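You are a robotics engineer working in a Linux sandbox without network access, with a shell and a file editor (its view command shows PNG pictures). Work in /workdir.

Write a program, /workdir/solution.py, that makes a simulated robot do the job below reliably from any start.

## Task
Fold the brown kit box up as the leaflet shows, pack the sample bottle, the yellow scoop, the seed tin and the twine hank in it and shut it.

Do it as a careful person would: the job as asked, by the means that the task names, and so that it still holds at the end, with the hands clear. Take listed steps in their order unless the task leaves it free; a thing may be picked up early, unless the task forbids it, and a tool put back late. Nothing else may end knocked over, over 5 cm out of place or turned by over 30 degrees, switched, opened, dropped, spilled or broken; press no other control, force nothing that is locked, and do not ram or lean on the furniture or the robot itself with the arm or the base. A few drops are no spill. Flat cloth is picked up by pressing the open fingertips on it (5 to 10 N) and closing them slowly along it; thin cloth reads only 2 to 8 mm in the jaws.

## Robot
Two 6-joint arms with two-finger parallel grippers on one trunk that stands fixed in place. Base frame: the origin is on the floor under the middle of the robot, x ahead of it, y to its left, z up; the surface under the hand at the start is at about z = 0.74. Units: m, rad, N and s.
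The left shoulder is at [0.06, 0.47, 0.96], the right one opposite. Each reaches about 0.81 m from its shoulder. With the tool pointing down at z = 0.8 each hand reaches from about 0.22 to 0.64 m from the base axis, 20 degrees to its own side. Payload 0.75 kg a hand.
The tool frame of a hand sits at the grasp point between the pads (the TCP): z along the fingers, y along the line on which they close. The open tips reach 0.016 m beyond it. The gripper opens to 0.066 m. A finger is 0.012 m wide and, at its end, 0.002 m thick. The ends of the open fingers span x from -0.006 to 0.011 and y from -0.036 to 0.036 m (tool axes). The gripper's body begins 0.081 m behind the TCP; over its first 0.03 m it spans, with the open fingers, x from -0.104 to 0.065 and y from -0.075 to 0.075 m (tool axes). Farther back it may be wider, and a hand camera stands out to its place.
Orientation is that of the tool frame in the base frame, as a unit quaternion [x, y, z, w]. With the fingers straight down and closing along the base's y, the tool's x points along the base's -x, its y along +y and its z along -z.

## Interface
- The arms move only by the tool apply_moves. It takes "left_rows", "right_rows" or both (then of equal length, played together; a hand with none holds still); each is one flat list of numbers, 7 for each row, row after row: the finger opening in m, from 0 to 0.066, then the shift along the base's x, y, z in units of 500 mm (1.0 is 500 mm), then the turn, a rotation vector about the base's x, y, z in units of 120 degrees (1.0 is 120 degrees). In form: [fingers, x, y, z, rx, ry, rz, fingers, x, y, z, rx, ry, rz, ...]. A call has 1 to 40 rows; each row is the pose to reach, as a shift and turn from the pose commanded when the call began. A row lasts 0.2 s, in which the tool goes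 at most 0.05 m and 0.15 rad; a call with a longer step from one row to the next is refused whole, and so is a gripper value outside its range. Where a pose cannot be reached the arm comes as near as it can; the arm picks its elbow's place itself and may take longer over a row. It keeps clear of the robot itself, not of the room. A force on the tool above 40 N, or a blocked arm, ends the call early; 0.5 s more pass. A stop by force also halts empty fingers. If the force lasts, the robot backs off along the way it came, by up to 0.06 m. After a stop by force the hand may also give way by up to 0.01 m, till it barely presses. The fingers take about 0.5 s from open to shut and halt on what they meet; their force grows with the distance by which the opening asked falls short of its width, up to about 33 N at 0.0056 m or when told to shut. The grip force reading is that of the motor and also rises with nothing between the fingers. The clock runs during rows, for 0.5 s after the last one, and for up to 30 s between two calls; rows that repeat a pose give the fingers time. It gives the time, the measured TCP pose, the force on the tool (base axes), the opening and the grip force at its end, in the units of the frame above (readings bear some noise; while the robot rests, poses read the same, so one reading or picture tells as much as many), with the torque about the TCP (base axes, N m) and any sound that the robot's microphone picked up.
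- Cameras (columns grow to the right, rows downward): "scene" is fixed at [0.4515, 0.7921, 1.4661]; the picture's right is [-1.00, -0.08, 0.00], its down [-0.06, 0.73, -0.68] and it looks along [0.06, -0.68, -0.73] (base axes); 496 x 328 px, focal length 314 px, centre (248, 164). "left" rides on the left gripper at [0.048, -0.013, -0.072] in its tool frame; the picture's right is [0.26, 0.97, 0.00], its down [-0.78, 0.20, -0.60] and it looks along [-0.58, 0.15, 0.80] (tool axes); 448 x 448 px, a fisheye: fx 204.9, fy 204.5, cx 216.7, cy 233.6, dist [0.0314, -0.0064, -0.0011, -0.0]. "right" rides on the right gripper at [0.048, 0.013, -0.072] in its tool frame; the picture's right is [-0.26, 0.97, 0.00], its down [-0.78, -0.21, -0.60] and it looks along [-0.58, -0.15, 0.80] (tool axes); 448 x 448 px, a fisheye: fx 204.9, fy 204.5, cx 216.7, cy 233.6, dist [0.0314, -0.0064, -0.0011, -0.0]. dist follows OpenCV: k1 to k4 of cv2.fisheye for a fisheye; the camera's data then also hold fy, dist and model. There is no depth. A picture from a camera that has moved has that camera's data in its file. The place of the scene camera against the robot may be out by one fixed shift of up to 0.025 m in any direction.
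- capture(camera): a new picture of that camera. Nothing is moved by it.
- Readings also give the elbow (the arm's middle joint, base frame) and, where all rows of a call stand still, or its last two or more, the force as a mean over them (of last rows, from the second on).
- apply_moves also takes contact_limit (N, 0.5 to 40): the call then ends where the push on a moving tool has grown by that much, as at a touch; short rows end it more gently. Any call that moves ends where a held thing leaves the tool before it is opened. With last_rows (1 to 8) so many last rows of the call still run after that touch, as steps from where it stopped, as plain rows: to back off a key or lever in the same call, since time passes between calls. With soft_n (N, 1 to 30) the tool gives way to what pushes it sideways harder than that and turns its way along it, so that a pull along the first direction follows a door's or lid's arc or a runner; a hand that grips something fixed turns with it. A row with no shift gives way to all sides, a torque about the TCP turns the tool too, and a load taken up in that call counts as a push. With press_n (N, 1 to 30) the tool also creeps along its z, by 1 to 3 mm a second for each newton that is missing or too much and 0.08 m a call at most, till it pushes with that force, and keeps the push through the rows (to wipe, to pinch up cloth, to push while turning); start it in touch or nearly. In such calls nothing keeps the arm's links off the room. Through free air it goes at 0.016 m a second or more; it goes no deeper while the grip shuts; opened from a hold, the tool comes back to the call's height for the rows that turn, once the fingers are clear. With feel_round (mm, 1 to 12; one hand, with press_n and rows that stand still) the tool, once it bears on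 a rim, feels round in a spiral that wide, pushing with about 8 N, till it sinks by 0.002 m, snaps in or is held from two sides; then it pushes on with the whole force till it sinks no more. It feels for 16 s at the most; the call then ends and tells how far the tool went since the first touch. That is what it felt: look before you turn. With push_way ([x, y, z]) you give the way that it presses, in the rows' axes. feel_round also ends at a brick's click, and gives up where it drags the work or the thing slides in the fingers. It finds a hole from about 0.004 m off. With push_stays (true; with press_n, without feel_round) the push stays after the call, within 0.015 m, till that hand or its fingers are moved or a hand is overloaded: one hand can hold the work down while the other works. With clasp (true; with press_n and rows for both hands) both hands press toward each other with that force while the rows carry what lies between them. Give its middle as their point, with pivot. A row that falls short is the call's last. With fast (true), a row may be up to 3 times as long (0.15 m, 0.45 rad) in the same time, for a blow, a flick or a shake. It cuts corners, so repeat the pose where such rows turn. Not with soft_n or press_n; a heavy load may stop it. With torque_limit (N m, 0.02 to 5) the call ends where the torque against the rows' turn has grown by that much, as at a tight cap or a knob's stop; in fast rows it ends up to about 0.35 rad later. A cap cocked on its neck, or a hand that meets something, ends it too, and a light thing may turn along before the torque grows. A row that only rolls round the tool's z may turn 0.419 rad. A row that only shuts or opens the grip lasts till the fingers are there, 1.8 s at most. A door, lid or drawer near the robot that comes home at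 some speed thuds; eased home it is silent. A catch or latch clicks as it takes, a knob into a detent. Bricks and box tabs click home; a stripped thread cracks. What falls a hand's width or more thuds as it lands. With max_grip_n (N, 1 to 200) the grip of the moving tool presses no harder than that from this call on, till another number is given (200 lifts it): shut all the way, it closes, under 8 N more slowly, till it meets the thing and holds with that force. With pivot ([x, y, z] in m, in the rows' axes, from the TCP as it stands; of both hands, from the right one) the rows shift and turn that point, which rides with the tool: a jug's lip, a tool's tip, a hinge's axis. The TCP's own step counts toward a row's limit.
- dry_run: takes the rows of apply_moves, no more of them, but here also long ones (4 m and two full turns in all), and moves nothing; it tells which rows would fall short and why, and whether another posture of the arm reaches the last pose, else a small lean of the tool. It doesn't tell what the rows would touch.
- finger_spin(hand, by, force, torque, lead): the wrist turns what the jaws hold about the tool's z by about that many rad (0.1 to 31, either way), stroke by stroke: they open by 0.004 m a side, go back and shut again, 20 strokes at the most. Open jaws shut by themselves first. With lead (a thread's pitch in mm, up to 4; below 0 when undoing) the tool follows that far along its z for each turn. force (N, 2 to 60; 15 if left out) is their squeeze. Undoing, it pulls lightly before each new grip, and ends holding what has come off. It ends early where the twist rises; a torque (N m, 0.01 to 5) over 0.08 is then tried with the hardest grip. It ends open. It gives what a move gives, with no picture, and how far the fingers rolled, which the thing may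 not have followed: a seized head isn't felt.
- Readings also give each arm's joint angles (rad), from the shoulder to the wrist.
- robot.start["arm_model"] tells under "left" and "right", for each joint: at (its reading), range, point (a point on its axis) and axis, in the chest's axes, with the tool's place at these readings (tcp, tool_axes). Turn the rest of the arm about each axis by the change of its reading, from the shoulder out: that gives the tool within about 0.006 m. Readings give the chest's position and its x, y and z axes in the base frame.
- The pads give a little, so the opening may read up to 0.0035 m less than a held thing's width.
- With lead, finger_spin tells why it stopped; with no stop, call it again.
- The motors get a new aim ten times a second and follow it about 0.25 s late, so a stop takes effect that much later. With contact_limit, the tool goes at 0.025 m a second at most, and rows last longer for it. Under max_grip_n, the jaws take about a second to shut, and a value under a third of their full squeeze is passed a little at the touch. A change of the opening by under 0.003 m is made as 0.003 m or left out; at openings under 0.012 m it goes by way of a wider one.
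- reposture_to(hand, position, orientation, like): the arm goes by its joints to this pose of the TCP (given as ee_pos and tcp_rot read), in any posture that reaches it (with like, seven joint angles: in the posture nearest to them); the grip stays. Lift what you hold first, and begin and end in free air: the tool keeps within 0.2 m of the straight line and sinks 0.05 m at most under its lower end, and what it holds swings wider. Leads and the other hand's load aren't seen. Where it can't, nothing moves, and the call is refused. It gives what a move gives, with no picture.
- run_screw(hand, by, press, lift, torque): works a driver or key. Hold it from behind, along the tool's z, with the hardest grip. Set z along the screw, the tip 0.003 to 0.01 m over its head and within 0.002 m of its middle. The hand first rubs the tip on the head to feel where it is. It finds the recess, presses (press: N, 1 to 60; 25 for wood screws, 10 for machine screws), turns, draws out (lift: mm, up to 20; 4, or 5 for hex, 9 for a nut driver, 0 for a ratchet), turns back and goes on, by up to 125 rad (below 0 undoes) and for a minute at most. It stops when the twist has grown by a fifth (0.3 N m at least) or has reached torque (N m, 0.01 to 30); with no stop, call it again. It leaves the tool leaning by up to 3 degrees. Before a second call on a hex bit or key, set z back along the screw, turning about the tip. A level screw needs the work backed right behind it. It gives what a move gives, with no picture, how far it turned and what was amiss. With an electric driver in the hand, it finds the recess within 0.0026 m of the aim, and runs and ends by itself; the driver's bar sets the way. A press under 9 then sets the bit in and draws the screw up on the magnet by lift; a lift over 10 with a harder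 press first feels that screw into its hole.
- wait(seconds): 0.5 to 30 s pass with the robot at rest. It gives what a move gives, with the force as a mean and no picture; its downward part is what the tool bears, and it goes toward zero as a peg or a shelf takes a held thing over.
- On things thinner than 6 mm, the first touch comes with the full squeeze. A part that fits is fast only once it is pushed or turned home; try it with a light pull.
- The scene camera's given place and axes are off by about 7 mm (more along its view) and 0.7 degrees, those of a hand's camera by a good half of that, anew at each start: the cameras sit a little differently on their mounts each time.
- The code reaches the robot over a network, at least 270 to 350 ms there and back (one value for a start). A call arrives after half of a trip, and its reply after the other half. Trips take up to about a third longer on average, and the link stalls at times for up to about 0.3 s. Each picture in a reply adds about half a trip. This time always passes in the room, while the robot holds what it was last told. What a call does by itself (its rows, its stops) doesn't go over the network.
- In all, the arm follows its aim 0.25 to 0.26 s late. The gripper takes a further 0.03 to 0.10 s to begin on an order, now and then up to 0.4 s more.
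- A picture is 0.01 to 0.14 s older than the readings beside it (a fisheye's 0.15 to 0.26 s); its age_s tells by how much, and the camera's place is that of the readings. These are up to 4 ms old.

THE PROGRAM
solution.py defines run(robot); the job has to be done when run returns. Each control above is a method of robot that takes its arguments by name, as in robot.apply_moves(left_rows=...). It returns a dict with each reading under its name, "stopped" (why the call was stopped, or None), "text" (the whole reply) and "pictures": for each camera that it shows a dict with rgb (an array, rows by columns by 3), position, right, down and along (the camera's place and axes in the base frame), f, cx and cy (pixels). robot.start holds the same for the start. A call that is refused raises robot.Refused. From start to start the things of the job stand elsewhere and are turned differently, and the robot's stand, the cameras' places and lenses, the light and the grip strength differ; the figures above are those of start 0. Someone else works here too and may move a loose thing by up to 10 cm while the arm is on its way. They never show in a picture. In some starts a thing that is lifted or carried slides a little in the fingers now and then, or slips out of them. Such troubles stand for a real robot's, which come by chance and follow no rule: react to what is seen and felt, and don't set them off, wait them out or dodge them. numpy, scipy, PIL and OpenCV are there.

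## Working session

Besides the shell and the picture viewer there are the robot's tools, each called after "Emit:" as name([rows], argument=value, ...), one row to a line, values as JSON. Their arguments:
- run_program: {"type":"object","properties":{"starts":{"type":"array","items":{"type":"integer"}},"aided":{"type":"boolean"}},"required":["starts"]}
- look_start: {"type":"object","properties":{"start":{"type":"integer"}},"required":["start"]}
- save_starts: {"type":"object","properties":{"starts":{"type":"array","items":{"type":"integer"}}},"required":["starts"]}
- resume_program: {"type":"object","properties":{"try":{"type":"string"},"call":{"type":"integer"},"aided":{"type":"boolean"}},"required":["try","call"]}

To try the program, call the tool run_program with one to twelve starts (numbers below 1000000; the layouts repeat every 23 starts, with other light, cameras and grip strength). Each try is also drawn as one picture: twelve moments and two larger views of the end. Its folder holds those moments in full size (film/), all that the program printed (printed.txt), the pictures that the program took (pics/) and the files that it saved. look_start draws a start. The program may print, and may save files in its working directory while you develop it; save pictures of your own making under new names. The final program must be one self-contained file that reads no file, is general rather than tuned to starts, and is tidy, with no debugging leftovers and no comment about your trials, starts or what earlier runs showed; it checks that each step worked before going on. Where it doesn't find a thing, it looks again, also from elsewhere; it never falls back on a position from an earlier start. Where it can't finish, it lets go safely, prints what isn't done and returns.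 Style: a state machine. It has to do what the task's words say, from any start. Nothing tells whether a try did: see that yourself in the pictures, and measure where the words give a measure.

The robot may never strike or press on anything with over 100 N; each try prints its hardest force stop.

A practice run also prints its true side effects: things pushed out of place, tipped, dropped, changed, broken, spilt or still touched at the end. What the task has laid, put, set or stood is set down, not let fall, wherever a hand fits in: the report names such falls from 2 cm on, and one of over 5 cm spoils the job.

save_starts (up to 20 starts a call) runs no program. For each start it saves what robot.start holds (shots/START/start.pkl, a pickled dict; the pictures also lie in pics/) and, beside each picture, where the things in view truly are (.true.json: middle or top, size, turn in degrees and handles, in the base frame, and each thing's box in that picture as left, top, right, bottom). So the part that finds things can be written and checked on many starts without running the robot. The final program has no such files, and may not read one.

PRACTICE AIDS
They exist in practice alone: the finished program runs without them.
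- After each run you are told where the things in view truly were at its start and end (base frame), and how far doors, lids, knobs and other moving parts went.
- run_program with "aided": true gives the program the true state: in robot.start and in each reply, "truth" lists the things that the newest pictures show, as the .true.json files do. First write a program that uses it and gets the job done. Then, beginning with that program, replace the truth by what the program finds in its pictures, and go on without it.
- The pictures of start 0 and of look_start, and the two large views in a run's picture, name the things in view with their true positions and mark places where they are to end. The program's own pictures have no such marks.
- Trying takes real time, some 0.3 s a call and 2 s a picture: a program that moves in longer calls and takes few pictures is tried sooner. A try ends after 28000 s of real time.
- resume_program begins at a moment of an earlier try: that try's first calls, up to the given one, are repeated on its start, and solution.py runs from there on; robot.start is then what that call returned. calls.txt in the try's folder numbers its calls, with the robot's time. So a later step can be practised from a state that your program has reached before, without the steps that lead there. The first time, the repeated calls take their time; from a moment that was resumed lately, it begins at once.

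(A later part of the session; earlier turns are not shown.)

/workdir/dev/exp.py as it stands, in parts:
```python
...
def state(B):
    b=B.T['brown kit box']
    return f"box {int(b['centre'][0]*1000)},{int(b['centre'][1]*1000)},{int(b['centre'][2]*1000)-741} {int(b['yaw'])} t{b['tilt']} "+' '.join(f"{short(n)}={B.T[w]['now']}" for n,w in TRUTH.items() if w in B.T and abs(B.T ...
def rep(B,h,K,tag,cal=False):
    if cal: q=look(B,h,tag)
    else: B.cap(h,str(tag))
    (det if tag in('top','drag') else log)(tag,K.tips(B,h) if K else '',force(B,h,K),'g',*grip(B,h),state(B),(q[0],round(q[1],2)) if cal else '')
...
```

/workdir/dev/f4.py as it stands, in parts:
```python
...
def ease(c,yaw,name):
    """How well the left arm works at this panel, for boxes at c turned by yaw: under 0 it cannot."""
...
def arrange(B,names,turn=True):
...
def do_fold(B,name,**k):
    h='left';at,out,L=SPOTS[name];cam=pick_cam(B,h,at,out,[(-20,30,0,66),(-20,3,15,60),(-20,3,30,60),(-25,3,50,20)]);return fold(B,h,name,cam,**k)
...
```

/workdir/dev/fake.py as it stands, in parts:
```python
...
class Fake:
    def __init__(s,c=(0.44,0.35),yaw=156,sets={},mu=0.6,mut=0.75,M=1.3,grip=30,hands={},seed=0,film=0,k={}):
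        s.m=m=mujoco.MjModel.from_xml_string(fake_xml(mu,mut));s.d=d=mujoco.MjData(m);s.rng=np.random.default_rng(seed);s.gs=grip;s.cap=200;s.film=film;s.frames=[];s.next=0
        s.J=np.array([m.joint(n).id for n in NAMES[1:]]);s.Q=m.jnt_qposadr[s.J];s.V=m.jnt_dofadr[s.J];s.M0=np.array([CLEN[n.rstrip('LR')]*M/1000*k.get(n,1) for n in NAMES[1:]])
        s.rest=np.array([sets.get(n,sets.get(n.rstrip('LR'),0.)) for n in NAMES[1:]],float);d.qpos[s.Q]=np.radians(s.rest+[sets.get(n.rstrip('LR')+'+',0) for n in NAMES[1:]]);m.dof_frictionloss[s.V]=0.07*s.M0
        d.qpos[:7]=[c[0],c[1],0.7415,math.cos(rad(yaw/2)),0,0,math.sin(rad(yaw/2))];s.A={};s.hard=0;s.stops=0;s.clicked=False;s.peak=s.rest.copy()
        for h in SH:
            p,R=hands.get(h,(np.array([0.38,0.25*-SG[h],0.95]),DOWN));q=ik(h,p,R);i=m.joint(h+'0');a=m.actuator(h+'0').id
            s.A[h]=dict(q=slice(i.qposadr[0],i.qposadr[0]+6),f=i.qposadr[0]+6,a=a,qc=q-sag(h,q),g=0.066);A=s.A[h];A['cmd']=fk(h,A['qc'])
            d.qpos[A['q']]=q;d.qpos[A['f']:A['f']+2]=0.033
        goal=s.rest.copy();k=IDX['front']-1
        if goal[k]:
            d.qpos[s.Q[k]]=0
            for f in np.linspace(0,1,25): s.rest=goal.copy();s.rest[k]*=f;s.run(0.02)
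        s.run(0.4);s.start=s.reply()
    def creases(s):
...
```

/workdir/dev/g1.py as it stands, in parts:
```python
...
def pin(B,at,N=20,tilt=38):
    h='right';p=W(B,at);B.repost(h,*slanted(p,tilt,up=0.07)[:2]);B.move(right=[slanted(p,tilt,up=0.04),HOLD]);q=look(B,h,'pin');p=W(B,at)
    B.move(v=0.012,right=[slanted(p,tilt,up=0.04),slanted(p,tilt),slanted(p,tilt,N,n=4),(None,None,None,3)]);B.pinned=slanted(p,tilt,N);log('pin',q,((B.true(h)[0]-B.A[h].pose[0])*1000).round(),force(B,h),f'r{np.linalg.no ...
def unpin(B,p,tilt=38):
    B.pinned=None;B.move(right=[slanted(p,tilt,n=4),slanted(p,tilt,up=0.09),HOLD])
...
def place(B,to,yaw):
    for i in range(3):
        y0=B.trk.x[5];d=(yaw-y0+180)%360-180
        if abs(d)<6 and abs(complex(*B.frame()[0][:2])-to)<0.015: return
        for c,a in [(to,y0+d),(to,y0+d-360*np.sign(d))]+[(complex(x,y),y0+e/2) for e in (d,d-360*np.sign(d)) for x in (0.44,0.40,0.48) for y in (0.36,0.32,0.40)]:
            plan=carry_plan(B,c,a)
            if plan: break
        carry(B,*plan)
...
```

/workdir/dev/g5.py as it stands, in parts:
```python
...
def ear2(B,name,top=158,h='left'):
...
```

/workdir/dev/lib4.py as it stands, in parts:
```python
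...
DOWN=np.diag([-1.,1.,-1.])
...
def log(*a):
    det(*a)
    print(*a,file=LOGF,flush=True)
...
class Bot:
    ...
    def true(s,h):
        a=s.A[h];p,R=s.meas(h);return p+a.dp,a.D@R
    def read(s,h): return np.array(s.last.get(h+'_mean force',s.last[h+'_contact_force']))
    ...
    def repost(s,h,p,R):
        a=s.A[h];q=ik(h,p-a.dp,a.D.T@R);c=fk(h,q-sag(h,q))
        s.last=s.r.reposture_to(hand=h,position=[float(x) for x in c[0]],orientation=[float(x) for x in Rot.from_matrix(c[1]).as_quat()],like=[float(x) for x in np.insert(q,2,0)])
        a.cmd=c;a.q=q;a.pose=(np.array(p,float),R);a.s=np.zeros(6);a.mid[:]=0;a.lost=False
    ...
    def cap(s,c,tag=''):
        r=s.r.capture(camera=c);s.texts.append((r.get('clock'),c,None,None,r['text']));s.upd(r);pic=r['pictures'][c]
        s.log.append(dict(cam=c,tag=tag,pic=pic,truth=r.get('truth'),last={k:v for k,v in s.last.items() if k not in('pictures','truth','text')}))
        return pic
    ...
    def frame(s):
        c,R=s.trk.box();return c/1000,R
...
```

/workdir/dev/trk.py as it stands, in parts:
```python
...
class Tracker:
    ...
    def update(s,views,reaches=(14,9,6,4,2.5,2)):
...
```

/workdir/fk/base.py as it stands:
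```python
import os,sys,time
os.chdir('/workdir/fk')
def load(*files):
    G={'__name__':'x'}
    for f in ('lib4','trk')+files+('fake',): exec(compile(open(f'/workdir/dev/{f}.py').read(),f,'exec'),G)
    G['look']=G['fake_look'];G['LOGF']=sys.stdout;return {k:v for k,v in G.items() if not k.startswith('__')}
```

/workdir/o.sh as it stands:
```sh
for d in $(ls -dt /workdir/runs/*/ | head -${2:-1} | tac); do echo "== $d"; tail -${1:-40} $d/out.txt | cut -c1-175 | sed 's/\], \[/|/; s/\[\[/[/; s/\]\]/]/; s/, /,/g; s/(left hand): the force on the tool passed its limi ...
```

Emit:
resume_program(try="049_start0", call=180, aided=true)

```text
start 0: the program ran to its end; ended at 445 s after 58 calls; force stops 0; side effects: kit flap is still touched; picture: runs/052_start0/film.png
truly, at the start (base frame, m): brown kit box middle [0.47, 0.252, 0.741], turned -11.0 degrees; sample bottle middle [0.573, -0.021, 0.759], turned -90.0 degrees; brown kit box inside top [0.47, 0.254, 0.743], turned -11.0 degrees; yellow scoop middle [0.574, -0.127, 0.759], turned -90.0 degrees; seed tin middle [0.488, -0.013, 0.759], turned -90.0 degrees; twine hank middle [0.489, -0.123, 0.759], turned -90.0 degrees; brown kit box left front ear middle [0.332, 0.187, 0.741], turned to -0.0 degrees (shut 90.0, open 0.0); brown kit box left side middle [0.349, 0.276, 0.741], turned to 0.0 degrees (shut 90.0, open 0.0); brown kit box wall top middle [0.448, 0.141, 0.741], turned to -0.0 degrees (shut 90.0, open 0.0); brown kit box inner wall middle [0.444, 0.117, 0.741], turned to -0.0 degrees (shut 90.0, open 0.0); brown kit box front wall middle [0.453, 0.166, 0.741], turned to -0.0 degrees (shut 90.0, open 0.0); goods board middle [0.528, -0.068, 0.748], turned -90.0 degrees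; brown kit box left back ear middle [0.366, 0.362, 0.741], turned to 0.0 degrees (shut 90.0, open 0.0); brown kit box back wall middle [0.487, 0.339, 0.741], turned to -0.0 degrees (shut 90.0, open 0.0); brown kit box right front ear middle [0.574, 0.14, 0.741], turned to -0.0 degrees (shut 90.0, open 0.0); brown kit box right side middle [0.591, 0.229, 0.741], turned to 0.0 degrees (shut 90.0, open 0.0)
truly, at the end (base frame, m): brown kit box middle [0.444, 0.343, 0.742], turned 155.0 degrees; sample bottle middle [0.573, -0.021, 0.759], turned -90.0 degrees; brown kit box inside top [0.443, 0.341, 0.744], turned 155.0 degrees; yellow scoop middle [0.574, -0.127, 0.759], turned -90.0 degrees; seed tin middle [0.488, -0.013, 0.759], turned -90.0 degrees; twine hank middle [0.489, -0.123, 0.759], turned -90.0 degrees; brown kit box lid flap middle [0.338, 0.116, 0.741], turned to 0.5 degrees (shut 90.0, open 0.0); brown kit box wall top middle [0.471, 0.401, 0.785], turned to 85.1 degrees (shut 90.0, open 0.0); brown kit box inner wall middle [0.469, 0.397, 0.764], turned to 93.9 degrees (shut 90.0, open 0.0); brown kit box front wall middle [0.472, 0.404, 0.763], turned to 89.3 degrees (shut 90.0, open 0.0); brown kit box lid middle [0.372, 0.188, 0.742], turned to -0.4 degrees (shut 90.0, open 0.0); brown kit box right side middle [0.352, 0.386, 0.764], turned to 88.9 degrees (shut 90.0, open 0.0); brown kit box left lid wing middle [0.473, 0.137, 0.742], turned to 0.3 degrees (shut 90.0, open 0.0); brown kit box right lid wing middle [0.268, 0.233, 0.742], turned to 0.1 degrees (shut 90.0, open 0.0); brown kit box left side middle [0.536, 0.3, 0.764], turned to 88.9 degrees (shut 90.0, open 0.0); brown kit box back wall middle [0.407, 0.263, 0.743], turned to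 -0.7 degrees (shut 90.0, open 0.0)
truly, parts that move: brown kit box left front ear turns from 90 (shut) to 0 (open) degrees: -0 at the start, -0 to 91.2 on the way, 89.5 at the end; brown kit box left side turns from 90 (shut) to 0 (open) degrees: 0 at the start, 0 to 88.9 on the way, 88.9 at the end; brown kit box wall top turns from 90 (shut) to 0 (open) degrees: -0 at the start, -0 to 85.1 on the way, 85.1 at the end; brown kit box inner wall turns from 90 (shut) to 0 (open) degrees: -0 at the start, -0 to 119.8 on the way, 93.9 at the end; brown kit box front wall turns from 90 (shut) to 0 (open) degrees: -0 at the start, -0 to 90.6 on the way, 89.3 at the end; brown kit box left back ear turns from 90 (shut) to 0 (open) degrees: 0 at the start, 0 to 0 on the way, 0 at the end; brown kit box back wall turns from 90 (shut) to 0 (open) degrees: -0 at the start, -0.7 to 1.7 on the way, -0.7 at the end; brown kit box right front ear turns from 90 (shut) to 0 (open) degrees: -0 at the start, -0 to 92.1 on the way, 89.5 at the end
```

```bash
cd /workdir; bash o.sh 14
```

```text
== /workdir/runs/052_start0/
160 H1 V1 [-15.5,19.9|0.1,19.3] 16:1,4,4 g 15.6 4.7 box 445,339,0 154 t0 fro=89.0 top=63.5 inn=103.9 siR=87.3 feR=89.5 siL=87.4 feL=89.5 
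  H0 V2 [-15.2,19.3|-0.1,18.7] 15:0,1,5 g 15.2 3.3 box 445,339,0 154 t0 inn=104.0 siR=87.4 
180 H0 V-0 [-9.2,18.6|-0.8,18.4] 15:-1,-0,6 g 8.4 21.7 box 446,338,1 154 t0 fro=90.2 top=65.1 inn=114.7 siR=87.9 feR=89.7 siL=87.9 feL=89.7 
  H-1 V1 [-9.0,18.5|-0.6,18.3] 20:-3,1,10 g 8.4 21.7 box 446,338,1 154 t0 top=65.2 inn=114.6 
open [-8.4,15.3|57.6,15.5] 12:-10,2,-0 g 66.0 1.3 box 445,339,2 154 t1 fro=90.6 top=59.6 inn=119.8 feR=90.0 feL=90.0 
tilt [-13.4,16.9|38.1,57.2] 13:-13,0,2 g 66.0 0.7 box 444,342,2 155 t1 top=60.0 inn=119.4 
yaw [-12.3,16.0|-7.2,59.2] 17:-9,11,2 g 65.8 0.5 box 444,343,2 155 t1 fla=1.0 
V6 [-12.6,14.8|-7.5,49.1] 16:-10,-6,9 g 66.0 0.3 box 444,343,2 155 t1 top=60.5 inn=118.9 
V13 [-12.5,14.1|-7.4,48.4] 20:-9,1,20 g 66.0 0.9 box 444,343,2 155 t1 fro=90.2 top=66.6 inn=113.3 siR=88.0 feR=89.7 siL=88.0 feL=89.7 
  ! heard: click,click 6
V20 [-12.2,12.7|-8.0,46.7] 31:-11,-2,31 g 66.0 0.9 box 444,343,1 155 t1 fro=89.5 top=81.1 inn=99.4 siR=88.7 feR=89.5 siL=88.7 feL=89.5 
V26 [-12.3,12.4|-8.3,46.1] 38:-9,1,38 g 66.0 0.6 box 444,343,1 155 t0 top=84.8 inn=95.8 siR=88.8 siL=88.8 
off [-40.2,15.3|-34.9,58.2] 16:-0,0,0 g 65.8 0.0 box 444,343,1 155 t1 fro=89.3 top=85.1 inn=93.9 siR=88.9 siL=88.9 
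up [-39.2,76.5|-32.7,98.8] 16:0,1,1 g 65.8 0.0 box 444,343,1 155 t1  
10:07:05
```

```bash
cd /workdir
cat > dev/g8.py <<'E'
def lidparts(B):
    names=['wingR','wingL','flap']
    while names:
        c,Rb=B.frame();names.sort(key=lambda n:-ease(complex(*c[:2]),B.trk.x[5],n));arrange(B,names);n=names.pop(0)
        do_fold(B,n,TT=4,N=14);log(state(B))
def job(B):
    h='left';B.cap('scene');p,R=B.true(h);B.repost(h,np.array([0.45,0.36,0.92]),R);rep(B,h,None,'top',1)
    p=pin(B,(0,250,3),N=13);ear2(B,'bearR');ear2(B,'bearL');unpin(B,p);B.repost('right',np.array([0.35,-0.3,0.95]),DOWN)
    lidparts(B);place(B,0.383+0.226j,-25);log(state(B))
E
tail -3 runs/052_start0/calls.txt
cd fk; cat > t9.py <<'E'
from base import *
globals().update(load('exp','f4','g1','g3','g4','g5','g6','g7','g8'));G=do_fold.__globals__;G['DETF']=open('det.txt','w')
R=Fake(c=(0.444,0.343),yaw=155,sets={'side':88,'fear':90,'bear':-20},click=True);B=Bot(R);B.said={};job(B);print(R.d.time)
E
cd ..; python - <<'E'
s=open('dev/fake.py').read()
s=s.replace("film=0,k={}):","film=0,k={},click=False):")
s=s.replace("        goal=s.rest.copy();k=IDX['front']-1\n        if goal[k]:","        goal=s.rest.copy();k=IDX['front']-1\n        if click:\n            s.clicked=True\n            for n in('front','top','inner'): d.qpos[s.Q[IDX[n]-1]]=math.pi/2\n        elif goal[k]:")
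open('dev/fake.py','w').write(s)
E
cd fk; python t9.py | cut -c1-170; grep arrange det.txt
```

```text
236 441.8 s capture
237 444.1 s apply_moves
238 444.4 s capture
pin (200, 0.9) [-1. -0. -0.] 11:-0,-0,13 r0.65
bearR -20>155/158 side 90 (2.8, 9.4) 15:1,-1,-0 = box 443,343,0 155 t0 siR=90.0 feR=90.5 beR=88.2 siL=90.0 feL=90.5 in 18s
bearL -20>154/158 side 90 (2.8, 9.4) 17:-1,0,1 = box 444,343,0 154 t0 fro=89.9 beR=87.1 beL=88.0 in 18s
flap psi65 r0.44 0 A>1! 1 A>6! 5 Z>10! 10 Z>18! 18 Z>22! 21 Z>25! 25 Z>26! 27 Z>28! 28 Z>27! 27 Z>28! = 28 in 166s
box 516,490,0 152 t0 fro=90.0 fla=27.8 feR=90.2 beR=83.7 feL=90.2 beL=83.6
wingR psi96 r0.43 0 A>26 8 Z>26! 26 Z>156 = 89 in 45s
box 343,468,0 -120 t0 beR=83.4 wiR=89.2 beL=83.3
wingL psi61 r0.49 0 A>26 9 Z>23! 23 Z>54! 32 Z>57! 36 Z>169 = 96 in 78s
box 305,441,0 -127 t0 feR=90.1 beR=83.3 wiR=84.9 feL=90.1 beL=83.2 wiL=96.4
box 382,225,0 -25 t0 
373.20000000105387
arrange wingR (0.34+0.46j) 238 [1.0, 1.0]
```

```bash
cd /workdir && ls && ls dev fk && wc -l dev/*.py fk/*.py && cat mk.sh o.sh
```

```text
__pycache__
dev
fk
kin0.py
last.sh
mk.sh
o.sh
pics
runs
sheet.py
shots
solution.py
start0
t.py
t2.py
tl.py
tl2.py
v
dev:
e1.py
e2.py
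e3.py
e4.py
e5.py
e6.py
e7.py
e8.py
e9.py
exp.py
f1.py
f2.py
f3.py
f4.py
fake.py
fing.py
fit1.py
fit2.py
fit3.py
fit4.py
g1.py
g2.py
g3.py
g4.py
g5.py
g6.py
g7.py
g8.py
id1.py
lib0.py
lib1.py
lib2.py
lib3.py
lib4.py
pc.py
t1.py
trk.py
vis0.py

fk:
a.txt
b.txt
base.py
det.txt
det0.8.txt
det1.0.txt
det1.2.txt
det1.35.txt
out.txt
ro.py
ro2.py
t1.py
t2.py
t3.py
t4.py
t5.py
t6.py
t7.py
t8.py
t9.py
    11 dev/e1.py
    20 dev/e2.py
    22 dev/e3.py
    27 dev/e4.py
    18 dev/e5.py
    18 dev/e6.py
    26 dev/e7.py
    19 dev/e8.py
     9 dev/e9.py
   136 dev/exp.py
    51 dev/f1.py
    20 dev/f2.py
   111 dev/f3.py
   142 dev/f4.py
   137 dev/fake.py
    38 dev/fing.py
    20 dev/fit1.py
    12 dev/fit2.py
    11 dev/fit3.py
     8 dev/fit4.py
    39 dev/g1.py
     9 dev/g2.py
    29 dev/g3.py
    21 dev/g4.py
    37 dev/g5.py
    11 dev/g6.py
    32 dev/g7.py
     9 dev/g8.py
    19 dev/id1.py
    87 dev/lib0.py
   170 dev/lib1.py
   262 dev/lib2.py
   187 dev/lib3.py
   206 dev/lib4.py
     5 dev/pc.py
    10 dev/t1.py
   132 dev/trk.py
    14 dev/vis0.py
     6 fk/base.py
    25 fk/ro.py
    23 fk/ro2.py
     5 fk/t1.py
     4 fk/t2.py
     3 fk/t3.py
     3 fk/t4.py
     3 fk/t5.py
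     3 fk/t6.py
     3 fk/t7.py
     7 fk/t8.py
     3 fk/t9.py
  2223 total
cat "$@" > /workdir/solution.py
for d in $(ls -dt /workdir/runs/*/ | head -${2:-1} | tac); do echo "== $d"; tail -${1:-40} $d/out.txt | cut -c1-175 | sed 's/\], \[/|/; s/\[\[/[/; s/\]\]/]/; s/, /,/g; s/(left hand): the force on the tool passed its limit//'; done; date +%T
```

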